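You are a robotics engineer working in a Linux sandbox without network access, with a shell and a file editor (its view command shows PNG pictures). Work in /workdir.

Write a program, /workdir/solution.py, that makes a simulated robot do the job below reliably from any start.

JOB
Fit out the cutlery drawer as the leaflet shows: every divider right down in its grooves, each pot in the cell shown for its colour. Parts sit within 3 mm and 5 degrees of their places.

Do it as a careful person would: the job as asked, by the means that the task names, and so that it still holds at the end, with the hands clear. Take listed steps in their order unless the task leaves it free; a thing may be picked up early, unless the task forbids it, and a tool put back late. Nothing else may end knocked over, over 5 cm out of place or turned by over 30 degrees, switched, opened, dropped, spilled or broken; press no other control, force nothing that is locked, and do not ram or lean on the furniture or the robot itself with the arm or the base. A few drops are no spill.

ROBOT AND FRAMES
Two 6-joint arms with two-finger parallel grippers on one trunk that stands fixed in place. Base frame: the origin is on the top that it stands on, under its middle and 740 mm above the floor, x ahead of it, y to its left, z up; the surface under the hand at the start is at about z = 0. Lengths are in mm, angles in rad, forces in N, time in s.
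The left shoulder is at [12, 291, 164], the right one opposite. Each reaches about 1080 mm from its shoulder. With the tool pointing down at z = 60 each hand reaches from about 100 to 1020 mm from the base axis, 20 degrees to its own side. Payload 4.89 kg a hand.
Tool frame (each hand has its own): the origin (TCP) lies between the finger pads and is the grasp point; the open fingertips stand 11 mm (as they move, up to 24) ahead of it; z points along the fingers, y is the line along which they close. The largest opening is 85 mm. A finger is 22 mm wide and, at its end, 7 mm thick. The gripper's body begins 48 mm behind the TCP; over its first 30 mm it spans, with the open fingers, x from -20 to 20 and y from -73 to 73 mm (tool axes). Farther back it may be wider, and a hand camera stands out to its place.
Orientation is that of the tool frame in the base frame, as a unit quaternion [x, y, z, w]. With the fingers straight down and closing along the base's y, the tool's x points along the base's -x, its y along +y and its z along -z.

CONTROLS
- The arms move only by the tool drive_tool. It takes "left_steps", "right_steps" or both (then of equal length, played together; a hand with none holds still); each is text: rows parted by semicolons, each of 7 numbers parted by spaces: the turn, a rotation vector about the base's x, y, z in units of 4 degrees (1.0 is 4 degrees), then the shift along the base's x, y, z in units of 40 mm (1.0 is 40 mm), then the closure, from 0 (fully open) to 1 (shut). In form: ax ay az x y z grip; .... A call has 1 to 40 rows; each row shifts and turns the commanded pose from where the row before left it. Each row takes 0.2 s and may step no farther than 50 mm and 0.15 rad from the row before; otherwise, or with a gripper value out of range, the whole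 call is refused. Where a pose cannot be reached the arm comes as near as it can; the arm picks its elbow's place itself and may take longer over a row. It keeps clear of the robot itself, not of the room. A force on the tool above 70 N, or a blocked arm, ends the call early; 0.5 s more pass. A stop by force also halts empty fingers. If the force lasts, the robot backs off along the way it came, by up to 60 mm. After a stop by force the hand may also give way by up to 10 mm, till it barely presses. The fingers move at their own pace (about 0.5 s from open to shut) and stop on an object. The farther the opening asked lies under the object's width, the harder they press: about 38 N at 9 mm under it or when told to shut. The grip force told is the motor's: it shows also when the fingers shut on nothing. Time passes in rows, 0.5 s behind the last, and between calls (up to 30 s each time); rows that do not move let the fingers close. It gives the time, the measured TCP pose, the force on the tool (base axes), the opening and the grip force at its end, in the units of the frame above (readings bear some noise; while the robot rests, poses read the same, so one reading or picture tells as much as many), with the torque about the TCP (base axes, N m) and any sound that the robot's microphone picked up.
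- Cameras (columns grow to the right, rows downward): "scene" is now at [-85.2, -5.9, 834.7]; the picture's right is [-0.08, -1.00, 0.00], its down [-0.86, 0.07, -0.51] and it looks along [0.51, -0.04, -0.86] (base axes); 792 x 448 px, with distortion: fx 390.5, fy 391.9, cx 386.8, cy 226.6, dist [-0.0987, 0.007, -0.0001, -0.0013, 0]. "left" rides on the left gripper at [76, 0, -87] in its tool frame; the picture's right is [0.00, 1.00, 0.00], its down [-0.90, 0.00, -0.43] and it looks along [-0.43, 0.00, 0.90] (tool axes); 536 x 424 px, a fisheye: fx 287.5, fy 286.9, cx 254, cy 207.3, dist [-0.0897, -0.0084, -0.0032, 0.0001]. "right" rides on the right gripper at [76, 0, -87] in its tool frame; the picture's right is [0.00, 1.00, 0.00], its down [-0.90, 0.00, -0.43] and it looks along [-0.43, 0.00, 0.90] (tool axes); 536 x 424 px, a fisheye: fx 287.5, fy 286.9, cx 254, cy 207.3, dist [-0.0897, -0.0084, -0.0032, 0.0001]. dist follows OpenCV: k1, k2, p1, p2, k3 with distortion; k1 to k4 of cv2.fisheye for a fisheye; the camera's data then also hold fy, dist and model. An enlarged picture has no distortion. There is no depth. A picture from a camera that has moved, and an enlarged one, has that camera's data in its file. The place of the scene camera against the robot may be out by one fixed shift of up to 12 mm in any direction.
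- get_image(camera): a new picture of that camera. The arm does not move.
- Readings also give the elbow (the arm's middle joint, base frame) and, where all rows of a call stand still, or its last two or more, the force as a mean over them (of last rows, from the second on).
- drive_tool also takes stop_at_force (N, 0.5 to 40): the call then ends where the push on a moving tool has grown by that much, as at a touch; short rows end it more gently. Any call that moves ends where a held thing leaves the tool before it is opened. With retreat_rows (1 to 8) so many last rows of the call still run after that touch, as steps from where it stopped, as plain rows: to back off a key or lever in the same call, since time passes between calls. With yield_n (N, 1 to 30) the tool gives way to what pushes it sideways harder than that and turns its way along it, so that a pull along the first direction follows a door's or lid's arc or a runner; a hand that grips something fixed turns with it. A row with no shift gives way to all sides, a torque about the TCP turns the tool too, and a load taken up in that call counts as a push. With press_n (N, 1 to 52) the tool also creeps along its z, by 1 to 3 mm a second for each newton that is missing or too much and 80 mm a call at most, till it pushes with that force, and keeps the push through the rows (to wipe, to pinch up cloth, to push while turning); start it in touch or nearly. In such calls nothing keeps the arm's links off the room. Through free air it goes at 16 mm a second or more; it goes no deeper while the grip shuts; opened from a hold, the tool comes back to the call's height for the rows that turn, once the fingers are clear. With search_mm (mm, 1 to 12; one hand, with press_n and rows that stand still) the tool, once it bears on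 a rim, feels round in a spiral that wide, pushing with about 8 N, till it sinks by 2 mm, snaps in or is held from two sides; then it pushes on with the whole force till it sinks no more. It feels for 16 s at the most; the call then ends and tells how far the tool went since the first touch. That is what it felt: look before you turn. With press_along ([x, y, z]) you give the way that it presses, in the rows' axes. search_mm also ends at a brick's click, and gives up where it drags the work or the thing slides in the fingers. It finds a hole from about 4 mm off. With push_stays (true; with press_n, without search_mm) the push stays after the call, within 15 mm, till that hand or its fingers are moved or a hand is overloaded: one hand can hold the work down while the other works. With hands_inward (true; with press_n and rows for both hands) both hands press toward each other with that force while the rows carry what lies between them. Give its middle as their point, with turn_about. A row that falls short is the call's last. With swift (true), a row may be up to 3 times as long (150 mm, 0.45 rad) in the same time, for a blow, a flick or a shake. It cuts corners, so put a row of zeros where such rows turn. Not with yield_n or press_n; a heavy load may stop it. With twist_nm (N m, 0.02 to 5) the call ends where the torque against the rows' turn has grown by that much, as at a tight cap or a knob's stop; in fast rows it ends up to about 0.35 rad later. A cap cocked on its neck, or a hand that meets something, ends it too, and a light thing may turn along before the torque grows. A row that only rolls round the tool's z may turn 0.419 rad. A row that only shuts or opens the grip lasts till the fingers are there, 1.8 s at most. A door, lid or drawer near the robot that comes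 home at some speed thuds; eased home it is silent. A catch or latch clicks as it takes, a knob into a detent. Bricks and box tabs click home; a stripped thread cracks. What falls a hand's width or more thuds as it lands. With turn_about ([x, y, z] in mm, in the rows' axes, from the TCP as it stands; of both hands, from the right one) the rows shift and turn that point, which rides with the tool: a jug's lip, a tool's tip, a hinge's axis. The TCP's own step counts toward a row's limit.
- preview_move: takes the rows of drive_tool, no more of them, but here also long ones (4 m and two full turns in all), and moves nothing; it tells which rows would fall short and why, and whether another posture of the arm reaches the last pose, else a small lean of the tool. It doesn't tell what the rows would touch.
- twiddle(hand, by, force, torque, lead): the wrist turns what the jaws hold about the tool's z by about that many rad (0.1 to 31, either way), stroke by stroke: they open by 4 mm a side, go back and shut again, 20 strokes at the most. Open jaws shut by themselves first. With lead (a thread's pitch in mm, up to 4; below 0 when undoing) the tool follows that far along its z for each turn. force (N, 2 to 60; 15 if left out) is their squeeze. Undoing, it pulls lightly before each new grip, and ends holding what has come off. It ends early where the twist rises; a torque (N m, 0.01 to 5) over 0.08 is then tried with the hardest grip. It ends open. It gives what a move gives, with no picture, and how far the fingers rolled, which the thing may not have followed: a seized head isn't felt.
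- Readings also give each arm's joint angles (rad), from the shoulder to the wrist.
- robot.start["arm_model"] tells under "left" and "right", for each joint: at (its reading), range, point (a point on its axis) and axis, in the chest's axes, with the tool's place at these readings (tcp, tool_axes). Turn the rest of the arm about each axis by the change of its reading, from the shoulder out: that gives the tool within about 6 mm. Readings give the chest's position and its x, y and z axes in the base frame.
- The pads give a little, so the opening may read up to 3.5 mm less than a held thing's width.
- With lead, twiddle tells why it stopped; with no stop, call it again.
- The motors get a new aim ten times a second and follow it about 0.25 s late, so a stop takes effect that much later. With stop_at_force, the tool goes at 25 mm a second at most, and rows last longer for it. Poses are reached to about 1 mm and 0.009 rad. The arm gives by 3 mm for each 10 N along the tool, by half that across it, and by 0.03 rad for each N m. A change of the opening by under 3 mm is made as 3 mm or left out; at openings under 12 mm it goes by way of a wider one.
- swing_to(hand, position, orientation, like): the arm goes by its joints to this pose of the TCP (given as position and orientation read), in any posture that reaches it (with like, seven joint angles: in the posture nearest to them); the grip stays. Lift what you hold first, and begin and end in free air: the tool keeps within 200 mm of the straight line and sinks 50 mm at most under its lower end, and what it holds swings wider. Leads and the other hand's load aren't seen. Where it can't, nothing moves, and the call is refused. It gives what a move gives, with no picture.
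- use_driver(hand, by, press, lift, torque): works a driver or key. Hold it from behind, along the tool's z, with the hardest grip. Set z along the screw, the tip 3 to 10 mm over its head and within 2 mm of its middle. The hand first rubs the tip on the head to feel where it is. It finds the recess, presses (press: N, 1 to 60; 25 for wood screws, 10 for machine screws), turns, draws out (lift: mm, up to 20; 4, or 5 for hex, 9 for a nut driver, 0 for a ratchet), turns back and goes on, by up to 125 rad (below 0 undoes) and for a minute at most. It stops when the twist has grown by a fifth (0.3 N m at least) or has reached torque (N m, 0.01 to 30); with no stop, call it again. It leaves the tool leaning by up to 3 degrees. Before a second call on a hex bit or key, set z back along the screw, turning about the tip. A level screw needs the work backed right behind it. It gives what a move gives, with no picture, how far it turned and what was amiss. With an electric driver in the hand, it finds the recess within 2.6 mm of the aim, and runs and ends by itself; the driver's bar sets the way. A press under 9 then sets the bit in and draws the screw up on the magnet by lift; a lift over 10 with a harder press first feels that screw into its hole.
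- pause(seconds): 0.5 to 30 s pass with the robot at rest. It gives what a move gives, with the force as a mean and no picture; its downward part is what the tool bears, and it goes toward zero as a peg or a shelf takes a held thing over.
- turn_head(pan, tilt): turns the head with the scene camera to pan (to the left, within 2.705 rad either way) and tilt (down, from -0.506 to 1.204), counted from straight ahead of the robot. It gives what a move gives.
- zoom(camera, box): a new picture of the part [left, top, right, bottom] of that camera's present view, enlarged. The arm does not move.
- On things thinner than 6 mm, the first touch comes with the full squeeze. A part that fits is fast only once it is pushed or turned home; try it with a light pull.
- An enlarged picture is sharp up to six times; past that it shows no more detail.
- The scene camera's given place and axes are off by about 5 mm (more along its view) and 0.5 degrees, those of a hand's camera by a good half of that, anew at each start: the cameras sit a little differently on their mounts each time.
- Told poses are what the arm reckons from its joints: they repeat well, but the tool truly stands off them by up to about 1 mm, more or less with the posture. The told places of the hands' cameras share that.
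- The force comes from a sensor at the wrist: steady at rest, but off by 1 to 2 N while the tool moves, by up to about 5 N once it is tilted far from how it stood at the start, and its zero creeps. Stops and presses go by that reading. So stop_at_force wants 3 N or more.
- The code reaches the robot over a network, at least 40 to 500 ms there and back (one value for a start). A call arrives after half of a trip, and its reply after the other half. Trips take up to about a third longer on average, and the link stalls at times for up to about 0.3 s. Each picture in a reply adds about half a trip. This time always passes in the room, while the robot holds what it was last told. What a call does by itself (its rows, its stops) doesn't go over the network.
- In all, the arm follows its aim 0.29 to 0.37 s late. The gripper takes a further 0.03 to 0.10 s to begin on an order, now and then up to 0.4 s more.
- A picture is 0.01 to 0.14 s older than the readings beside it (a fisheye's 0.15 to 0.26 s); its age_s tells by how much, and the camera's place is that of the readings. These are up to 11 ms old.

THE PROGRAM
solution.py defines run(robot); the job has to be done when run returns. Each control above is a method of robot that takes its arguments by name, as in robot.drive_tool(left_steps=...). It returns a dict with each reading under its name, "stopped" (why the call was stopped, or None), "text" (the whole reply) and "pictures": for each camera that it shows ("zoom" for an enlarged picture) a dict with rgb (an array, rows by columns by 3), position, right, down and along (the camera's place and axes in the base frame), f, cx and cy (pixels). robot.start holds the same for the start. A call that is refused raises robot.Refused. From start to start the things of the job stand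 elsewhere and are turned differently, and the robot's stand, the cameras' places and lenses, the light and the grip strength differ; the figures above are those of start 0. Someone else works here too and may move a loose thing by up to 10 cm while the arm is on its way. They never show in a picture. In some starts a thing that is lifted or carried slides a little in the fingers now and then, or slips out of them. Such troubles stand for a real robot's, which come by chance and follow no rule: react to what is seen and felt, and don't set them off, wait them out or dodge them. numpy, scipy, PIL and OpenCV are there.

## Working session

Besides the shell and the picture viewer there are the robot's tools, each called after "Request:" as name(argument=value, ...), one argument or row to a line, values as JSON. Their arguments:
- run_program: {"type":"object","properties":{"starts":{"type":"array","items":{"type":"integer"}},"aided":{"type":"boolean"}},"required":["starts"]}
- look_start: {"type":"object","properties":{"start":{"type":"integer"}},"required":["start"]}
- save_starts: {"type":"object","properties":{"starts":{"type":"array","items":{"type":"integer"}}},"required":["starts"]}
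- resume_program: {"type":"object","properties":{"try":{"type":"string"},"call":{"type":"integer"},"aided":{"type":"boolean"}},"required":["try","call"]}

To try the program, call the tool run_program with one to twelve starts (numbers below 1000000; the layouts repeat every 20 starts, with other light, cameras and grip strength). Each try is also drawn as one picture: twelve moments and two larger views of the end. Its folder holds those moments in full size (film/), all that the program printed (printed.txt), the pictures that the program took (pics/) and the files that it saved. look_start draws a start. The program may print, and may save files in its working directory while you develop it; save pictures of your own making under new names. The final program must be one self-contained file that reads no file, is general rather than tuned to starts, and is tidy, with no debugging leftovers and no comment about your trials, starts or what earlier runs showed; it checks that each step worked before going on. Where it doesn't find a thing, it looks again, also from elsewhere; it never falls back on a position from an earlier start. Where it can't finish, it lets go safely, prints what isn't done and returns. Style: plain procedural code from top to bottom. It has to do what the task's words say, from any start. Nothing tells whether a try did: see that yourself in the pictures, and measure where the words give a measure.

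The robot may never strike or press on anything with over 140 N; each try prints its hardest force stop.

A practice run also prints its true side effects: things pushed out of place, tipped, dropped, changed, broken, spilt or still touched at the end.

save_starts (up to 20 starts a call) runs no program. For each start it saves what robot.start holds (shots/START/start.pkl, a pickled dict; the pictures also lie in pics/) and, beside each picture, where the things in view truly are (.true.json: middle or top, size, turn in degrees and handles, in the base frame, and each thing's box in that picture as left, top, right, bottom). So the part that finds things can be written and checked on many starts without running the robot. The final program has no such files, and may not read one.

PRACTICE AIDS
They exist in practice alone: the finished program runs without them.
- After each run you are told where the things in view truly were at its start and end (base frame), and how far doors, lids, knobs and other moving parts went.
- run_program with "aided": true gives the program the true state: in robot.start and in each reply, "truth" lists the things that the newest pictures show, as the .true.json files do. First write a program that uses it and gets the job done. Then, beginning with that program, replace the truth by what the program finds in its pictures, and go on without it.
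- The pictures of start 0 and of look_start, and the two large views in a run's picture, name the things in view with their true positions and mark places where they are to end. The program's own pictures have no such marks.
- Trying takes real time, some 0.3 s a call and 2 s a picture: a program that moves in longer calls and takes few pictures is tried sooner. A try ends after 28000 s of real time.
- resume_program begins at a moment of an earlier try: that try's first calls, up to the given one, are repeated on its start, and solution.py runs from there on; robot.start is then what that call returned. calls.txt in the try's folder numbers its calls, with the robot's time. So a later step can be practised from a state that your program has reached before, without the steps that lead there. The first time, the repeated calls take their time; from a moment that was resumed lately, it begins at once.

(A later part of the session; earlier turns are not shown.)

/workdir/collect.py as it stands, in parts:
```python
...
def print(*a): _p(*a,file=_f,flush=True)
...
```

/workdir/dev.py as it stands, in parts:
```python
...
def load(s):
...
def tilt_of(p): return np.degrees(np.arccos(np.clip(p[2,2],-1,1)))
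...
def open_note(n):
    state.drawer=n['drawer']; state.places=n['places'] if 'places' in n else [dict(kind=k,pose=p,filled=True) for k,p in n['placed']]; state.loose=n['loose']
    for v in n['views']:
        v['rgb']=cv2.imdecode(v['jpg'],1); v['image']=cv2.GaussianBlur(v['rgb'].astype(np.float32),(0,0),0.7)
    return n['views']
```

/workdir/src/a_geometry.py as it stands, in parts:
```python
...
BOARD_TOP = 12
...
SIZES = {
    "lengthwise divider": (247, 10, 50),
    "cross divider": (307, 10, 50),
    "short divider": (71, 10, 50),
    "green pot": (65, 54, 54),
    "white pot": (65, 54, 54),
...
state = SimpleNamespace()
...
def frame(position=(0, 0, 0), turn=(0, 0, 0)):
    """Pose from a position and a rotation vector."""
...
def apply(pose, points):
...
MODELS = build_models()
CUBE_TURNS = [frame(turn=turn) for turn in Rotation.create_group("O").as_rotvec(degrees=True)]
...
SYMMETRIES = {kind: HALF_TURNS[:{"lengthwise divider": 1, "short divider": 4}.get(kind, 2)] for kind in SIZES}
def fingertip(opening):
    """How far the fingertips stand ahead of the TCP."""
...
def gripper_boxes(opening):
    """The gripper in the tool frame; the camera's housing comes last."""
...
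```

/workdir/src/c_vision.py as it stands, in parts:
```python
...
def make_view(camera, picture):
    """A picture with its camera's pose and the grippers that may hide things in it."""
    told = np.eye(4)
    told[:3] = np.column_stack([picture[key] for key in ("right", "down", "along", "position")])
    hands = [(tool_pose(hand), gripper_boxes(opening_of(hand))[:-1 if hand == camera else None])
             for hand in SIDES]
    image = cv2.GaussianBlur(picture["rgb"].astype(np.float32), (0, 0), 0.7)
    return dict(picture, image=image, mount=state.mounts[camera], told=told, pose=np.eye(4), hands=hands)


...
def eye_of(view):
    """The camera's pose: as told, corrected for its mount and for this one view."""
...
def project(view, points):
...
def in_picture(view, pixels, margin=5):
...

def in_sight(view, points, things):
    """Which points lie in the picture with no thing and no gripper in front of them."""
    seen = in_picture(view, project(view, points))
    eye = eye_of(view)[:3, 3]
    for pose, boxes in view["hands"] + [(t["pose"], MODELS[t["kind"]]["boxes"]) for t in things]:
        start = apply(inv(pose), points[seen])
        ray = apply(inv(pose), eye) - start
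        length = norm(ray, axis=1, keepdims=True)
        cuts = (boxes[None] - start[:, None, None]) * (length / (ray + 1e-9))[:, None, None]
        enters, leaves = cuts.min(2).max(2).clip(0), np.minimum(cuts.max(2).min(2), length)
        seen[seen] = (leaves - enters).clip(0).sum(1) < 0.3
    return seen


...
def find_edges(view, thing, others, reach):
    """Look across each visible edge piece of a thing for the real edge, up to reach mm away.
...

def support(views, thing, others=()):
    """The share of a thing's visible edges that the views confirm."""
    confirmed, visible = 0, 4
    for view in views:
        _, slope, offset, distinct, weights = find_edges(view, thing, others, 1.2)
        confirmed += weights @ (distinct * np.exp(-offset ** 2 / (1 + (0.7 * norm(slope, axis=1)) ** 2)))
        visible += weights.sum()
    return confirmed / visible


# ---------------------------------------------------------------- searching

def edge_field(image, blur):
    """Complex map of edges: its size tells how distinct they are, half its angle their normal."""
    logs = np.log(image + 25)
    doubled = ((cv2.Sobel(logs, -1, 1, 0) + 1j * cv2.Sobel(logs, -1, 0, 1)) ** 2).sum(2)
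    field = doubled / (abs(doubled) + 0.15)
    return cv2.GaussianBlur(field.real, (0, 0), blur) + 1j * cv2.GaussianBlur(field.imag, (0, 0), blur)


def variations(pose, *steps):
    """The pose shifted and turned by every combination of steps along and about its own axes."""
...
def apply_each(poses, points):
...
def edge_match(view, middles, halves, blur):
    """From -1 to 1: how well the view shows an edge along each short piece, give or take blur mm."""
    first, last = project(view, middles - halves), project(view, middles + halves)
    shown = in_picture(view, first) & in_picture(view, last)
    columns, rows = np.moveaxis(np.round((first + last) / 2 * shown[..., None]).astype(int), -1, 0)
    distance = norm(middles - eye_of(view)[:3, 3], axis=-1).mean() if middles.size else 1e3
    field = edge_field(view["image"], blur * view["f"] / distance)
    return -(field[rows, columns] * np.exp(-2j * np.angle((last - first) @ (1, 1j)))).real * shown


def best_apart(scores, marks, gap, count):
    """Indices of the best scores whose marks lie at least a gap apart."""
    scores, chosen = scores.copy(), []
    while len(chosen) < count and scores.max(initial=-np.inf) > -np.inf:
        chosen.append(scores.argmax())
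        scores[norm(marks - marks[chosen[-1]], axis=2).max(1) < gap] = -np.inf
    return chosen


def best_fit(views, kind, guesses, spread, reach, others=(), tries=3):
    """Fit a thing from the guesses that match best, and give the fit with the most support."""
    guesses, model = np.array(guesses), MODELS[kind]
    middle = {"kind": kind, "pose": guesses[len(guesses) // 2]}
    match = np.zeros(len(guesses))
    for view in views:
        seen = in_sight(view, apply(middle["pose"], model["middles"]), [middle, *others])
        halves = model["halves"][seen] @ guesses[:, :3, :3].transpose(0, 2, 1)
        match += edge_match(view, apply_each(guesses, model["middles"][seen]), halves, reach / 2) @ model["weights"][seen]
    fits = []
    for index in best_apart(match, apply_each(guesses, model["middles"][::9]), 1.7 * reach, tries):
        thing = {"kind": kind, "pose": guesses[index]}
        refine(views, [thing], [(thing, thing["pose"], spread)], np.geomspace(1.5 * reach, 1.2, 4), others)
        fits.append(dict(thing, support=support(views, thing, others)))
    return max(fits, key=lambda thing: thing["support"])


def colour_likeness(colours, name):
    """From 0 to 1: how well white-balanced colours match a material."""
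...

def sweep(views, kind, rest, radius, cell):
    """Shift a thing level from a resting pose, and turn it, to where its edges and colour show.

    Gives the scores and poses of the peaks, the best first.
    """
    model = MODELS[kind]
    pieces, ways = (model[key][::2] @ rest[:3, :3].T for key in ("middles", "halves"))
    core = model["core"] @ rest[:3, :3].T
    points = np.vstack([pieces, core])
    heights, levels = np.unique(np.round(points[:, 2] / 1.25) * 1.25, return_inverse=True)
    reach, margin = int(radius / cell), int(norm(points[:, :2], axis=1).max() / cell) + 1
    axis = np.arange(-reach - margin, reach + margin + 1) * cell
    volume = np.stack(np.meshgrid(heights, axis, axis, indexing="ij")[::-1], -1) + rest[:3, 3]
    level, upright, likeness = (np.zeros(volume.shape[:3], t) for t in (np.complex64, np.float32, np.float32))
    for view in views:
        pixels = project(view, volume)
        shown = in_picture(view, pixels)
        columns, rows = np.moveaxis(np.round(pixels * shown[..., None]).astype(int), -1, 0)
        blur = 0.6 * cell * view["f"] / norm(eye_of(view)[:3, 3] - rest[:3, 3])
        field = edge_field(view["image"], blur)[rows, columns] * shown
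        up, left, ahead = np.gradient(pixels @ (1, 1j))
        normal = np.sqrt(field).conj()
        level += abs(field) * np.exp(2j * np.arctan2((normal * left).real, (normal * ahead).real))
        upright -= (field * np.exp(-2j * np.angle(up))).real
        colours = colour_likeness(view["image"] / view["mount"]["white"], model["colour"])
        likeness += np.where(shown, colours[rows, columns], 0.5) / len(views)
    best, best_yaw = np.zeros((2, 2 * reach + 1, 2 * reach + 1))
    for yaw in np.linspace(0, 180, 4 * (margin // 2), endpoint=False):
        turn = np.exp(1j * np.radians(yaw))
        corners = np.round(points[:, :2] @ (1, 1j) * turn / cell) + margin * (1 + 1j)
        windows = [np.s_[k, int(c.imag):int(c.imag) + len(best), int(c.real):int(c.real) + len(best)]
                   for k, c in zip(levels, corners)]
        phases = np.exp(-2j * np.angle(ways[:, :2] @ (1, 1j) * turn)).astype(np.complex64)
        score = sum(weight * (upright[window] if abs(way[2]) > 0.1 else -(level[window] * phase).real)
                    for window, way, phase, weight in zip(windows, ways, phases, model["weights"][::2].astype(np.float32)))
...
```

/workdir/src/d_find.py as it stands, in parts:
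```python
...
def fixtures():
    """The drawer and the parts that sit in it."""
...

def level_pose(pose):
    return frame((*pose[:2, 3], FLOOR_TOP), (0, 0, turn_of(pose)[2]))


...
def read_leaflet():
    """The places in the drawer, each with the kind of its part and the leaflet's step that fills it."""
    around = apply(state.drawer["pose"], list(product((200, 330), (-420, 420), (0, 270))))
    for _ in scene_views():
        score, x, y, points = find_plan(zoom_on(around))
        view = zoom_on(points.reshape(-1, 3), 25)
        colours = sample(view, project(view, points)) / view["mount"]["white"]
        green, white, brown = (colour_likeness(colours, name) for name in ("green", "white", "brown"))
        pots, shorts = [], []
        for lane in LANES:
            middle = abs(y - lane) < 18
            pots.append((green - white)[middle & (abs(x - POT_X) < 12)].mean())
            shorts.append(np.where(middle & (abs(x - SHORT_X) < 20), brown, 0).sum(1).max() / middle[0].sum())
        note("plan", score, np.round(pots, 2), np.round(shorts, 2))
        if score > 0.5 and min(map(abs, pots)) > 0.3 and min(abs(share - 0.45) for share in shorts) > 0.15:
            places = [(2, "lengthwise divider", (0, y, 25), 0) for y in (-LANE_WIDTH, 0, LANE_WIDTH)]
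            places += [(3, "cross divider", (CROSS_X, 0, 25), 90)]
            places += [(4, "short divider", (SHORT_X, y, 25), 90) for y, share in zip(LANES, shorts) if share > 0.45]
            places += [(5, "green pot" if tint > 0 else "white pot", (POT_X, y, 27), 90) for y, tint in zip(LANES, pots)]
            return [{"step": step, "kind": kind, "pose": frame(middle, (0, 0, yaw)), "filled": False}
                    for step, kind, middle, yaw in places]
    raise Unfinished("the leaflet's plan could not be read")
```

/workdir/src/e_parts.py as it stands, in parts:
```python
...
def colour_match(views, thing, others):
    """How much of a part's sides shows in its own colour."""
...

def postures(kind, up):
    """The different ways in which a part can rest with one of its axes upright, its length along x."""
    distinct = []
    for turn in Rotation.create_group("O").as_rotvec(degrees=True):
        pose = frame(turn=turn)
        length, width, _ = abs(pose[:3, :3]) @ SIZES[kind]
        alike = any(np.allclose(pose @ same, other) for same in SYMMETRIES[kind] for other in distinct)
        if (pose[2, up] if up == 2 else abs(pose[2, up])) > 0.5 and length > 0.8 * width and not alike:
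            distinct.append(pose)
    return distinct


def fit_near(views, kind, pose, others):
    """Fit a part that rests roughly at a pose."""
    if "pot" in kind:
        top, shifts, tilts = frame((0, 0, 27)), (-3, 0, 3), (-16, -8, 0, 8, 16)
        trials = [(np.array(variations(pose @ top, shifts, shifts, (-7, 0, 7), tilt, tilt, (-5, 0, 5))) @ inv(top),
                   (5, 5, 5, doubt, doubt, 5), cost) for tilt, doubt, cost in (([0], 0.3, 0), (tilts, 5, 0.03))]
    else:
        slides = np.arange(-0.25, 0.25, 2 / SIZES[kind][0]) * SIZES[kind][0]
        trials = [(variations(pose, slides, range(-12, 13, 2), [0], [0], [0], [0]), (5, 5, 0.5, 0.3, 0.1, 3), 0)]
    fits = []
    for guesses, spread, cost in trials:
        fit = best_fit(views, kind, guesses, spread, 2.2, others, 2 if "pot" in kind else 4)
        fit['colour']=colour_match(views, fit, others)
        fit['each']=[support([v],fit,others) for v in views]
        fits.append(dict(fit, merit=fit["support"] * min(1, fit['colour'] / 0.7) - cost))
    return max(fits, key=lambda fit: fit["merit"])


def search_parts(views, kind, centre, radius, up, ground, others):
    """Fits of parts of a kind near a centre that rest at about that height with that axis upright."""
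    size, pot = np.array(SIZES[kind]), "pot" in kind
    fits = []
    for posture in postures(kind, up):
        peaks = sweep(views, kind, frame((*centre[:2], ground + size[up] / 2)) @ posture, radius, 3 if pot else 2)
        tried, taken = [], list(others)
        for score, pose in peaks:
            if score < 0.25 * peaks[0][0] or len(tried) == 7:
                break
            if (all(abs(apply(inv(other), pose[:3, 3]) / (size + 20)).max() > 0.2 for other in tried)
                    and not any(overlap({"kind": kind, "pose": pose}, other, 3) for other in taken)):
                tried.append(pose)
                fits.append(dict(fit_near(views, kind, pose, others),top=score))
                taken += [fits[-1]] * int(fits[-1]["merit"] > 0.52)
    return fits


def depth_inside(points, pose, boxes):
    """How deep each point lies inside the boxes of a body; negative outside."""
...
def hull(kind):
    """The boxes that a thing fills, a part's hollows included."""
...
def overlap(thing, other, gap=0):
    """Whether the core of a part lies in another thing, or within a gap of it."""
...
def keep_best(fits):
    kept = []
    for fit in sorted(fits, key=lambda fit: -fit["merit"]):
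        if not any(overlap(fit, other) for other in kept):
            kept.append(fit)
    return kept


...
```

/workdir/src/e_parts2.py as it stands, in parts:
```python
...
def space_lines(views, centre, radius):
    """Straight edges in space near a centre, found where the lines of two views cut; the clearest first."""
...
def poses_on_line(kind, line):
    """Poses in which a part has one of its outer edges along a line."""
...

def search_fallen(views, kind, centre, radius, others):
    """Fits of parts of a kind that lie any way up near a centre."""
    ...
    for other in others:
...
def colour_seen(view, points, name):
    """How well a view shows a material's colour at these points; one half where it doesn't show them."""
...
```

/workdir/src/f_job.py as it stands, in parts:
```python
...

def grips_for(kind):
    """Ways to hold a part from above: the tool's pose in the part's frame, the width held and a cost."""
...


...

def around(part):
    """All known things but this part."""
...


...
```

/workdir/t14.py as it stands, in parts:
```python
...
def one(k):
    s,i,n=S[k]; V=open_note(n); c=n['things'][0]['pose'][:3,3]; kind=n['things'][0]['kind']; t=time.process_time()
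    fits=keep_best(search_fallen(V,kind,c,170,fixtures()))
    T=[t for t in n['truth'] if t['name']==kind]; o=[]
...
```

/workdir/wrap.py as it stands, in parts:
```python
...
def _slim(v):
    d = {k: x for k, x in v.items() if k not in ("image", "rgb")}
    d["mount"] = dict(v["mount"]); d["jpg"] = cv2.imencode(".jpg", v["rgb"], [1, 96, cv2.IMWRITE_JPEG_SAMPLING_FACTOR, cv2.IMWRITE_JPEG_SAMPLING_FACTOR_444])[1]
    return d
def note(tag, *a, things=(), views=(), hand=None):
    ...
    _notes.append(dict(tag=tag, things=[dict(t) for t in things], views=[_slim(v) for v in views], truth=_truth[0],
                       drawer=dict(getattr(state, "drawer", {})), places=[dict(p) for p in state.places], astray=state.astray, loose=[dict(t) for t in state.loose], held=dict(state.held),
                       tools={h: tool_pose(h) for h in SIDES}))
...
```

```bash
cd /workdir && export OMP_NUM_THREADS=1 OPENBLAS_NUM_THREADS=1; python - <<'EOF'
def sub(f,a,b,n=1):
    s=open(f).read(); assert s.count(a)>=1,(f,a); open(f,'w').write(s.replace(a,b))
f='src/c_vision.py'
sub(f,'''    return dict(picture, image=image, mount=''','''    return dict(picture, image=image, unexplained=np.ones(image.shape[:2], np.float32), mount=''')
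sub(f,'''def in_sight(''','''def pick(view, values, pixels, outside):
    """Entries of a picture-sized array at pixel positions."""
    shown = in_picture(view, pixels)
    columns, rows = np.moveaxis(np.round(pixels * shown[..., None]).astype(int), -1, 0)
    return np.where(shown, values[rows, columns], outside)


def in_sight(''')
s=open(f).read()
a=s.index('def support('); b=s.index('# ---------------------------------------------------------------- searching')
s=s[:a]+'''def rated(views, thing, others=()):
    """The thing with its support (the share of its visible edges that the views confirm) and its evidence."""
    confirmed, visible = 0, 4
    for view in views:
        points, slope, offset, distinct, weights = find_edges(view, thing, others, 1.2)
        weights = weights * pick(view, view["unexplained"], project(view, points), 1)
        confirmed += weights @ (distinct * np.exp(-offset ** 2 / (1 + (0.7 * norm(slope, axis=1)) ** 2)))
        visible += weights.sum()
    return dict(thing, support=confirmed / visible, evidence=confirmed - 0.35 * visible)


def explain(views, things):
    """Mark the edges of known things in the views, so that nothing else is fitted to them."""
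    for view, thing in product(views, things):
        model = MODELS[thing["kind"]]
        seen = in_sight(view, apply(thing["pose"], model["middles"]), things)
        ends = [apply(thing["pose"], (model["middles"] + side * model["halves"])[seen]) for side in (-1.5, 1.5)]
        cv2.polylines(view["unexplained"], list(np.round(project(view, np.stack(ends, 1))).astype(np.int32)), False, 0.1, 2)


'''+s[b:]
a=s.index('    first, last = project(view, middles - halves)'); b=s.index('def best_apart')
s=s[:a]+'''    first, last = project(view, middles - halves), project(view, middles + halves)
    distance = norm(middles - eye_of(view)[:3, 3], axis=-1).mean() if middles.size else 1e3
    field = pick(view, edge_field(view, blur * view["f"] / distance), (first + last) / 2, 0)
    return -(field * np.exp(-2j * np.angle((last - first) @ (1, 1j)))).real


'''+s[b:]
s=s.replace('def edge_field(image, blur):','def edge_field(view, blur):').replace('logs = np.log(image + 25)','logs = np.log(view["image"] + 25)').replace('field = doubled / (abs(doubled) + 0.15)','field = doubled / (abs(doubled) + 0.15) * view["unexplained"]')
s=s.replace('fits.append(dict(thing, support=support(views, thing, others)))','fits.append(rated(views, thing, others))')
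s=s.replace('''        shown = in_picture(view, pixels)
        columns, rows = np.moveaxis(np.round(pixels * shown[..., None]).astype(int), -1, 0)
        blur = 0.6''','''        blur = 0.6''').replace('field = edge_field(view["image"], blur)[rows, columns] * shown','field = pick(view, edge_field(view, blur), pixels, 0)')
s=s.replace('''        colours = colour_likeness(view["image"] / view["mount"]["white"], model["colour"])
        likeness += np.where(shown, colours[rows, columns], 0.5) / len(views)
''','''        likeness += colour_seen(view, pixels, model["colour"]) / len(views)
''').replace('''def sweep(''','''def colour_seen(view, pixels, name):
    return pick(view, colour_likeness(view["image"] / view["mount"]["white"], name), pixels, 0.5)


def sweep(''')
open(f,'w').write(s)
import re,glob
for f in glob.glob('src/[d-f]*.py'):
    s=open(f).read(); s=re.sub(r'(?<![\w"])support\((\[view\]|\[v\]), ?(\w+(?:\.\w+)?)(, ?[^()]*(?:\(\))?[^()]*)?\)',lambda m:'rated(%s, %s%s)["support"]'%(m.group(1),m.group(2),m.group(3) or ''),s); open(f,'w').write(s)
sub('src/e_parts.py',"""        fit['colour']=colour_match(views, fit, others)
        fit['each']=[rated([v], fit,others)["support"] for v in views]
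        fits.append(dict(fit, merit=fit["support"] * min(1, fit['colour'] / 0.7) - cost))
""","""        fits.append(dict(fit, merit=merit_of(views, fit, others) - cost))
""")
sub('src/e_parts.py','''def postures(''','''def merit_of(views, fit, others):
    return fit["support"] * min(1, colour_match(views, fit, others) / 0.7)


def postures(''')
sub('src/e_parts.py','''    for fit in sorted(fits, key=lambda fit: -fit["merit"]):''','''    for fit in sorted(fits, key=lambda fit: (fit["merit"] < 0.5, -fit["evidence"])):''')
sub('src/e_parts.py','dict(fit_near(views, kind, pose, others),top=score)','fit_near(views, kind, pose, others)')
s=open('src/e_parts2.py').read()
s=s[:s.index('def search_fallen')]+'''def best_way_up(views, kind, guesses, spread, others):
    """The best fit among the ways in which a part can fill the same box."""
    size, turns = np.array(SIZES[kind]), []
    for turn in CUBE_TURNS:
        known = any(np.allclose(turn @ same, other) for same in SYMMETRIES[kind] for other in turns)
        turns += [turn] * (np.allclose(abs(turn[:3, :3]) @ size, size) and not known)
    fits = [best_fit(views, kind, np.array(guesses) @ turn, spread, 2.2, others, 2) for turn in turns]
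    return max(fits, key=lambda fit: fit["evidence"])


def search_fallen(views, kind, centre, radius, others):
    """Fits of parts of a kind that lie any way up near a centre."""
    size, model = np.array(SIZES[kind]), MODELS[kind]
    corners = np.array(list(product((-0.5, 0.5), repeat=3))) * size
    lines, clearness = space_lines(views, centre, radius)
    lengths = norm(lines[:, 1] - lines[:, 0], axis=1)
    clearness[(lengths < size[0] / 6) | (lengths > size[0] + 4) | (behind_leaflet(lines.mean(1)) > 0)] = -np.inf
    chosen = best_apart(clearness, np.stack([lines.mean(1), abs(lines[:, 1] - lines[:, 0]) / 2], 1), 2.5, 250)
    poses = np.vstack([poses_on_line(kind, line) for line in lines[chosen]] + [frame(centre)[None]])
    lowest = apply_each(poses, corners)[..., 2].min(1)
    poses = poses[(lowest > -4) & (lowest < 90) & (norm(poses[:, :2, 3] - centre[:2], axis=1) < radius)]
    inner = apply_each(poses, corners * 0.6)
    tint = np.mean([colour_seen(view, project(view, inner), model["colour"]).mean(1) for view in views], axis=0)
    keep = np.flatnonzero(tint > 0.5)
    for other in others:
        keep = keep[depth_inside(inner[keep].reshape(-1, 3), other["pose"], hull(other["kind"])).reshape(-1, 8).max(1) < 1]
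    poses, tint, inner = poses[keep], tint[keep], inner[keep]
    pieces = np.s_[::len(model["middles"]) // 60 + 1]
    middles, halves = apply_each(poses, model["middles"][pieces]), model["halves"][pieces] @ poses[:, :3, :3].transpose(0, 2, 1)
    match = sum(edge_match(view, middles, halves, 1.2) @ model["weights"][pieces] for view in views) * tint ** 2
    outline = np.concatenate([poses[:, None, :3, 3], abs(poses[:, None, :3, :3]) @ size / 2], 1)
    fits, spread, slides = [], (5, 5, 5, 6, 6, 6), np.arange(-0.2, 0.2, 3 / size[0]) * size[0]
    for rank, index in enumerate(best_apart(match, outline, 6, 30)):
        if not any(fit["merit"] > 0.68 and overlap(fit, {"kind": kind, "pose": poses[index]}) for fit in fits):
            fit = best_fit(views, kind, variations(poses[index], slides, [0], [0], [0], [0], [0]), spread, 2.2, others, 1)
            fits.append(dict(fit, merit=merit_of(views, fit, others), rank=rank))
    polished = []
    for fit in keep_best(fits)[:4]:
        guesses = variations(fit["pose"], slides, (-3, 0, 3), (-3, 0, 3), (-8, 0, 8), [0], [0])
        best = best_way_up(views, kind, guesses, spread, others)
        polished.append(dict(best, merit=merit_of(views, best, others), rank=fit["rank"]))
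    state.dbg = len(lines), len(poses)
    return polished
'''
open('src/e_parts2.py','w').write(s)
sub('src/d_find.py','''def level_pose(''','''def behind_leaflet(points):
    """How far points lie within the space that is left to the leaflet; negative outside it."""
    x, y, z = np.moveaxis(apply(inv(state.drawer["pose"]), points), -1, 0)
    return np.minimum(x - 205 - 0.35 * z, 230 - abs(y - state.leaflet_y))


def level_pose(''')
sub('src/d_find.py','''            places = [(2,''','''            state.leaflet_y = apply(inv(state.drawer["pose"]), points)[..., 1].mean() + 110
            places = [(2,''')
sub('dev.py',"(0,0),0.7)\n    return","(0,0),0.7); v['unexplained']=np.ones(v['image'].shape[:2],np.float32)\n    state.leaflet_y=n.get('leaflet_y') or [t['centre'][1]-state.drawer['pose'][1,3] for t in (n['truth'] or [])+[dict(name='leaflet',centre=[0,60+state.drawer['pose'][1,3]])] if 'leaflet' in t['name']][0]\n    return")
sub('wrap.py','("image", "rgb")','("image", "rgb", "unexplained")')
sub('wrap.py','astray=state.astray','astray=state.astray, leaflet_y=getattr(state, "leaflet_y", None)')
sub('t14.py','t=time.process_time()\n','t=time.process_time(); explain(V,fixtures())\n')
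EOF
grep -n "support(" src/* | cut -c1-150; timeout 570 python t14.py "range(38)" | sort -n
```

```text
0 lengt 26s 0.79 r25 e1 t0/0 | 0.77 r0 e1 t1/0 | 0.74 r3 e1 t1/0 | (0.46)
1 short 9s 0.69 r29 e1 t1/0 | 0.70 r0 e0 t1/0 | (0.43)
2 white 9s 0.54 r0 e3 t16/14 | 0.73 r3 e2 t87/89 | (0.37)
3 cross 14s 0.72 r0 e1 t0/0
4 short 11s 0.75 r10 e1 t180/0 | 0.70 r3 e1 t2/0 | 0.71 r20 e2 t7/0 | (0.54)
5 green 12s 0.69 r21 e1 t0/0
6 green 13s 0.69 r1 e1 t0/0 | 0.60 r6 e2 t4/0
7 lengt 9s 0.79 r0 e1 t0/0
8 short 9s 0.81 r1 e1 t123/57 | (0.59) | (0.54) | (0.50)
9 white 12s 0.64 r4 e2 t1/0 | 0.56 r2 e1 t20/18
10 green 11s 0.60 r0 e4 t5/0
11 short 12s 0.59 r19 e3 t30/147 | 0.56 r16 e3 t4/0 | (0.39)
12 short 9s 0.70 r0 e2 t92/90 | (0.46) | (0.44) | (0.37)
13 white 11s 0.67 r1 e1 t0/0 | 0.61 r7 e1 t91/89
14 lengt 24s 0.76 r16 e1 t0/0 | 0.78 r18 e0 t0/0 | (0.49) | (0.44)
15 short 8s 0.85 r0 e1 t0/0 | (0.66) | (0.69) | (0.57)
16 white 13s 0.75 r0 e1 t90/89 | (0.53) | (0.48) | (0.45)
17 green 10s 0.64 r3 e2 t44/43
18 cross 19s 0.65 r1 e1 t91/90 | (0.28)
19 short 8s 0.84 r0 e1 t88/90 | (0.39)
20 green 8s 0.66 r0 e1 t2/0
21 white 17s 0.65 r6 e3 t131/50 | (0.52) | (0.47) | (0.24)
22 short 8s 0.75 r0 e1 t115/114
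23 short 10s 0.82 r0 e1 t90/90 | 0.77 r6 e1 t115/114 | (0.41)
24 white 16s 0.62 r2 e1 t44/44 | (0.42) | (0.44) | (0.39)
25 green 14s 0.60 r15 e1 t1/0 | 0.78 r19 e1 t88/89
26 short 9s 0.75 r1 e2 t0/0 | 0.79 r3 e2 t108/72 | (0.47)
27 short 11s 0.78 r5 e3 t72/72 | 0.86 r0 e3 t91/90 | (0.46)
28 green 13s 0.62 r1 e2 t45/45
29 green 14s 0.66 r0 e1 t6/7
30 short 12s 0.70 r1 e1 t45/45 | 0.67 r18 e3 t3/0
31 short 8s 0.69 r0 e1 t89/90 | (0.37) | (0.35)
32 white 16s 0.62 r2 e2 t13/13 | 0.64 r1 e1 t88/180
33 green 14s 0.74 r5 e1 t89/89
34 lengt 16s 0.76 r16 e2 t1/0 | 0.69 r0 e0 t89/89 | (0.44)
35 short 8s 0.82 r0 e2 t0/180 | 0.71 r17 e1 t180/0 | 0.77 r2 e1 t1/0 | (0.57)
36 white 13s 0.62 r19 e2 t22/22 | (0.54)
37 green 8s 0.68 r12 e2 t1/0
```

```bash
cd /workdir && export OMP_NUM_THREADS=1 OPENBLAS_NUM_THREADS=1; python - <<'EOF'
def sub(f,a,b,n=1):
    s=open(f).read(); assert s.count(a)>=1,(f,a); open(f,'w').write(s.replace(a,b))
sub('src/e_parts2.py','''    for rank, index in enumerate(best_apart(match, outline, 6, 30)):
        if not any(fit["merit"] > 0.68 and overlap(fit, {"kind": kind, "pose": poses[index]}) for fit in fits):
''','''    for rank, index in enumerate(best_apart(match, outline, 6, 200)):
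        rivals = [fit["merit"] for fit in fits if overlap(fit, {"kind": kind, "pose": poses[index]})]
        if len(fits) < 36 and len(rivals) < 9 and max(rivals, default=0) < 0.7:
''')
s=open('src/f_job.py').read()
a=s.index('def grips_for'); b=s.index('def around(')
s=s[:a]+'''def seating_grips(kind):
    """Ways to hold a part for seating it: the tool's pose in the part's frame, the width held and a cost."""
    length, width, height = SIZES[kind]
    ways = [(0, width, 0), (180, width, 0)] + [(90, length, 0.5), (-90, length, 0.5)] * ("pot" in kind)
    shifts = {"cross divider": (-30, 30), "lengthwise divider": (0, 15, -15)}.get(kind, (0, -10, 10))
    depths = (20, 13) if "pot" in kind else (30, 22, 14, 7)
    leans = (0, -15, 15) if length > 100 else (0, -15, 15, -28, 28, -40, 40)
    return [{"kind": kind, "width": across, "seats": True,
             "cost": cost + abs(lean) / 8 + abs(shift) / 20 + (depths[0] - depth) / 8,
             "pose": frame((0, 0, height / 2 - depth), (0, 0, yaw))
             @ frame((shift, 0, 0), (0, 180 + lean, 0)) @ frame((0, 0, -fingertip(across)))}
            for (yaw, across, cost), shift, depth, lean in product(ways, shifts, depths, leans)]


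def other_grips(part):
    """Ways to pick up a part by any two opposite faces; they cost more where the pads hold less."""
    pad = np.array(list(product(np.linspace(-9, 9, 4), [0], np.arange(-29, 0, 2))))
    palm = np.array(list(product(range(-20, 21, 10), [0], [-48])))
    grips = []
    for turn in CUBE_TURNS:
        half = abs(turn[:3, :3].T) @ SIZES[part["kind"]] / 2
        if half[1] > 38 or (part["pose"] @ turn)[2, 2] > -0.3:
            continue
        shifts = np.linspace(-1, 1, 2 * int(half[0] / 12) + 1) * (half[0] - 9)
        depths = [depth for depth in (5, 8.5, 14, 22, 30) if depth < 2 * half[2]]
        for shift, depth, lean in product(shifts, depths, range(-45, 46, 15)):
            tip = frame((shift, 0, depth - half[2]), (0, lean, 0))
            held = apply(tip, pad)[(abs(apply(tip, pad)) < half).all(1)]
            slant = np.degrees(np.arccos(-(part["pose"] @ turn @ tip)[2, 2].clip(-1, 1)))
            if len(held) >= 8 and slant < 55 and not (abs(apply(tip, palm)) < half).all(1).any():
                lever = norm((part["pose"] @ turn)[:2, :3] @ held.mean(0))
                grips.append({"kind": part["kind"], "width": 2 * half[1], "seats": False,
                              "cost": 4 + 24 / len(held) + (lever / 45) ** 2 + slant / 25,
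                              "pose": turn @ tip @ frame((0, 0, -fingertip(2 * half[1])))})
    return grips


def corners_of(boxes):
    return np.stack([boxes[:, index, (0, 1, 2)] for index in product((0, 1), repeat=3)], 1).reshape(-1, 3)


def clearance(tool, openings, things, ground=BOARD_TOP):
    """The least gap between the gripper, at a pose and at these openings, and the things or the ground."""
    boxes = np.vstack([gripper_boxes(opening) for opening in openings])
    points = np.vstack([apply(thing["pose"], MODELS[thing["kind"]]["middles"]) for thing in things])
    points = points[norm(points - tool[:3, 3], axis=1) < 150]
    corners = apply(tool, corners_of(boxes))
    corners = corners[corners[:, 2] < 170]
    depths = [depth_inside(points, tool, boxes), ground - corners[:, 2], behind_leaflet(corners)]
    depths += [depth_inside(corners, thing["pose"], hull(thing["kind"])) for thing in things]
    return -np.concatenate(depths).max(initial=-30)


def pick_options(part, grips):
    """Each of these grips that has room at the part, with the opening to come with and a cost."""
    ground = min(BOARD_TOP, apply(part["pose"], corners_of(hull(part["kind"])))[:, 2].min())
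    options = []
    for grip in sorted(grips, key=lambda grip: grip["cost"]):
        tool = part["pose"] @ grip["pose"]
        if tool[2, 2] > -0.55 or sum(option["cost"] < grip["cost"] for option in options) > 40:
            continue
        costs = {}
        for play in (18, 10, 4):
            opening = min(85, grip["width"] + play)
            gap = clearance(tool, (opening, grip["width"]), around(part), ground - 1)
            costs[opening] = 12 / (opening - grip["width"]) + max(0, 4 - gap) / 2 + 9 * (gap < 0) - min(0, gap)
            if gap > 4:
                break
        opening = min(costs, key=costs.get)
        options.append({"part": part, "grip": grip, "opening": opening, "cost": grip["cost"] + costs[opening], "gap": gap})
    return options


'''+s[b:]
open('src/f_job.py','w').write(s)
EOF
cat > t16.py <<'EOF'
from dev import *
from multiprocessing import Pool
cv2.setNumThreads(1)
S=pickle.load(open('fallen.pkl','rb')); F=pickle.load(open('fits.pkl','rb'))
def upright_way(f): return dict(f,pose=max((f['pose']@s for s in SYMMETRIES[f['kind']]),key=lambda p:round(p[2,2],3)))
def one(k):
    s,i,n=S[k]; V=open_note(n); kind=n['things'][0]['kind']; c=n['things'][0]['pose'][:3,3]
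    T=[t for t in n['truth'] if t['name']==kind]
    fits=[upright_way(f) for f in F[k] if min([norm(t['centre']-f['pose'][:3,3]) for t in T]+[99])<8]
    if not fits: return
    part=min(fits,key=lambda f:norm(f['pose'][:2,3]-c[:2])-(100 if tilt_of(f['pose'])>10 else 0))
    state.loose=keep_best(fits+[l for l in n['loose'] if l['kind']!=kind and l.setdefault('evidence',0)==0 or 0]); t=time.process_time()
    G=seating_grips(kind)+other_grips(part); O=sorted(pick_options(part,G),key=lambda o:o['cost']); o=O[0]; g=o['grip']
    tool=part['pose']@g['pose']
    print(k,kind[:5],'tilt %.0f n %d %.0fs cost %.1f'%(tilt_of(part['pose']),len(G),time.process_time()-t,o['cost']),'seats' if g['seats'] else '', 'w %.0f/%.0f gap %.1f slant %.0f'%(g['width'],o['opening'],clearance(tool,(o['opening'],g['width']),around(part),0),np.degrees(np.arccos(-tool[2,2]))),apply(g['pose'],(0,0,fingertip(g['width']))).round(),flush=True)
Pool(2).map(one,eval(sys.argv[1]),1)
EOF
timeout 570 python t16.py "range(38)" | sort -n
```

```text
0 lengt tilt 0 n 1390 0s cost 0.7 seats w 10/28 gap 9.8 slant 0 [ 0.  0. -5.]
1 short tilt 1 n 530 0s cost 0.7 seats w 10/28 gap 4.3 slant 1 [ 0.  0. -5.]
2 white tilt 87 n 828 2s cost 5.3  w 54/72 gap 4.8 slant 3 [-12.   3.  -0.]
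3 cross tilt 0 n 1614 0s cost 2.2 seats w 10/28 gap 30.0 slant 0 [-30.   0.  -5.]
4 short tilt 7 n 530 0s cost 1.7 seats w 10/28 gap 6.9 slant 7 [0. 0. 3.]
5 green tilt 0 n 828 0s cost 0.7 seats w 54/72 gap 30.0 slant 0 [0. 0. 7.]
6 green tilt 0 n 828 1s cost 1.2 seats w 65/83 gap 23.6 slant 0 [0. 0. 7.]
7 lengt tilt 0 n 1390 0s cost 0.7 seats w 10/28 gap 26.7 slant 0 [ 0.  0. -5.]
8 short tilt 57 n 581 0s cost 2.5 seats w 10/28 gap 22.5 slant 42 [ 0.  0. -5.]
9 white tilt 1 n 828 0s cost 0.7 seats w 54/72 gap 30.0 slant 1 [0. 0. 7.]
10 green tilt 5 n 828 0s cost 0.7 seats w 54/72 gap 26.7 slant 5 [0. 0. 7.]
11 short tilt 30 n 574 4s cost 5.9  w 71/85 gap 8.7 slant 2 [ 0.  4. -5.]
12 short tilt 88 n 424 1s cost 6.9  w 71/85 gap 6.8 slant 3 [-0. -3.  0.]
13 white tilt 91 n 828 0s cost 5.1  w 54/72 gap 22.6 slant 1 [0. 3. 0.]
14 lengt tilt 0 n 1390 8s cost 15.7 seats w 10/14 gap -0.5 slant 0 [0. 0. 3.]
15 short tilt 0 n 530 0s cost 0.7 seats w 10/28 gap 9.9 slant 0 [ 0.  0. -5.]
16 white tilt 90 n 828 1s cost 5.1  w 65/83 gap 19.5 slant 0 [0. 3. 0.]
17 green tilt 44 n 1020 1s cost 0.7 seats w 54/72 gap 13.9 slant 44 [0. 0. 7.]
18 cross tilt 91 n 736 0s cost 6.2  w 50/68 gap 26.9 slant 1 [0. 3. 0.]
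19 short tilt 88 n 424 3s cost 29.9  w 50/68 gap -8.4 slant 2 [0. 3. 0.]
20 green tilt 2 n 828 0s cost 0.7 seats w 54/72 gap 30.0 slant 2 [0. 0. 7.]
21 white tilt 131 n 1208 3s cost 6.2  w 54/72 gap 7.2 slant 27 [0. 0. 3.]
22 short tilt 65 n 422 2s cost 9.3  w 50/68 gap 10.7 slant 25 [-13.   0.   0.]
23 short tilt 90 n 546 1s cost 5.1  w 10/28 gap 22.1 slant 0 [ 6.  0. -0.]
24 white tilt 44 n 1024 1s cost 1.2 seats w 65/83 gap 4.6 slant 44 [0. 0. 7.]
25 green tilt 88 n 828 1s cost 5.3  w 54/72 gap 5.3 slant 2 [-0. -5. -0.]
26 short tilt 72 n 581 1s cost 4.2 seats w 10/28 gap 14.9 slant 44 [ 0.  0. -5.]
27 short tilt 89 n 424 3s cost 29.8  w 50/68 gap -8.3 slant 1 [13. -3. -0.]
28 green tilt 45 n 1116 0s cost 1.2 seats w 54/72 gap 5.6 slant 45 [10.  0.  7.]
29 green tilt 6 n 828 0s cost 0.7 seats w 54/72 gap 30.0 slant 6 [0. 0. 7.]
30 short tilt 45 n 670 0s cost 0.7 seats w 10/28 gap 7.6 slant 45 [ 0.  0. -5.]
31 short tilt 89 n 424 1s cost 6.7  w 50/68 gap 13.7 slant 2 [-13.   3.  -0.]
32 white tilt 88 n 828 3s cost 5.2  w 65/83 gap 5.9 slant 2 [ 0.  3. -9.]
33 green tilt 89 n 836 0s cost 5.1  w 54/72 gap 15.3 slant 2 [ 3.  0. -0.]
34 lengt tilt 89 n 564 2s cost 8.6  w 50/60 gap 1.0 slant 2 [34. -3.  0.]
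35 short tilt 0 n 530 0s cost 0.7 seats w 10/28 gap 8.6 slant 0 [ 0.  0. -5.]
36 white tilt 22 n 924 2s cost 3.5 seats w 65/83 gap 12.0 slant 7 [ -0. -10.   7.]
37 green tilt 1 n 828 0s cost 0.7 seats w 54/72 gap 11.2 slant 1 [0. 0. 7.]
```

```bash
cd /workdir; ls; wc -l src/*; cat build.sh; cat wrap.py
```

```text
bak1
bak2
base.py
build.sh
cal.pkl
collect.py
dev.py
fallen.pkl
fit0.py
fits.pkl
ims19.pkl
ims9.pkl
lib0.py
o1.txt
o2.txt
outlines_old.py
pics
runs
sheet.py
shots
show.py
solution.py
src
start0
summ.py
survey_aided.py
t1.py
t10.py
t11.py
t12.py
t13.py
t14.py
t15.py
t16.py
t2.py
t3.py
t4.py
t5.py
t6.py
t7.py
t8.py
t9.py
v
wrap.py
x_drop1.py
  171 src/a_geometry.py
  113 src/b_motion.py
  293 src/c_vision.py
  137 src/d_find.py
  103 src/e_parts.py
   88 src/e_parts2.py
  383 src/f_job.py
 1288 total
#!/bin/bash
cd /workdir; cat src/[a-y]_*.py wrap.py $1 > solution.py; python -c "import ast;ast.parse(open('solution.py').read())"; wc -l solution.py


# ======== dev wrapper ========
import pickle, time, traceback
_log = open("log.txt", "w"); _notes = []; _t0 = time.process_time()
np.set_printoptions(legacy="1.25", precision=2, suppress=True, linewidth=250)
_truth = [None]
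def _err(fit):
    T = _truth[0]
    if not T: return ""
    T = T["things"] if isinstance(T, dict) else T
    c = [t for t in T if t["name"] == fit["kind"]]
    if not c: return "no truth"
    p = fit["pose"]; t = min(c, key=lambda t: norm(t["centre"] - p[:3, 3]))
    return "err %s true yaw %s tilt %s" % ((p[:3, 3] - t["centre"]).round(1), t["yaw"], t["tilt"])
def _slim(v):
    d = {k: x for k, x in v.items() if k not in ("image", "rgb", "unexplained")}
    d["mount"] = dict(v["mount"]); d["jpg"] = cv2.imencode(".jpg", v["rgb"], [1, 96, cv2.IMWRITE_JPEG_SAMPLING_FACTOR, cv2.IMWRITE_JPEG_SAMPLING_FACTOR_444])[1]
    return d
def note(tag, *a, things=(), views=(), hand=None):
    print("[%d] %s t=%.0f call %d cpu %.0f:" % (len(_notes), tag, state.reading["time"], _Spy.n, time.process_time() - _t0), *a, file=_log)
    for f in things:
        p = f["pose"]
        print("     ", f["kind"][:6], p[:3, 3].round(1), "yaw %.1f tilt %.1f" % (np.degrees(np.arctan2(p[1, 0], p[0, 0])), np.degrees(np.arccos(min(1, p[2, 2])))),
              *["%s %.2f" % (k, f[k]) for k in ("support", "colour", "merit") if k in f], _err(f), file=_log)
    _log.flush()
    _notes.append(dict(tag=tag, things=[dict(t) for t in things], views=[_slim(v) for v in views], truth=_truth[0],
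                       drawer=dict(getattr(state, "drawer", {})), places=[dict(p) for p in state.places], astray=state.astray, leaflet_y=getattr(state, "leaflet_y", None), loose=[dict(t) for t in state.loose], held=dict(state.held),
                       tools={h: tool_pose(h) for h in SIDES}))
    pickle.dump({k: v for k, v in vars(state).items() if k not in ("robot", "reading", "scene")}, open("state%04d.pkl" % _Spy.n, "wb")) if tag in ("grip", "mishap", "survey") else 0
class _Spy:
    n = 0
    def __init__(s, r): s.r = r; s.start = r.start; s.Refused = r.Refused; _truth[0] = r.start.get("truth")
    def __getattr__(s, name):
        def call(**k):
            _Spy.n += 1
            r = getattr(s.r, name)(**k)
            if r.get("truth") and name in ("get_image", "zoom"):
                new = r["truth"]["things"] if isinstance(r["truth"], dict) else r["truth"]
                if name == "get_image" or not _truth[0]: _truth[0] = new
            if name == "drive_tool":
                h = "left" if "left_steps" in k else "right"
                odd = [l for l in r["text"].split("\n") if "out of reach" in l or "sound" in l.lower() or "heard" in l]
                st = r["stopped"] or ""
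                if odd or (st and "as much as was asked" not in st): print("   !", _Spy.n, r["time"], h, r[h + "_position"], r[h + "_width"], st[:160], [o[:200] for o in odd], file=_log)
            return r
        return call
_run = run
def run(robot):
    try: _run(_Spy(robot))
    except Exception:
        print(traceback.format_exc()[-250:]); print(traceback.format_exc(), file=_log)
    finally:
        print("end t=%.0f calls %d cpu %.0f placed %d" % (state.reading["time"], _Spy.n, time.process_time() - _t0, sum(p["filled"] for p in state.places)))
        _log.flush(); pickle.dump(_notes, open("notes.pkl", "wb"))
```

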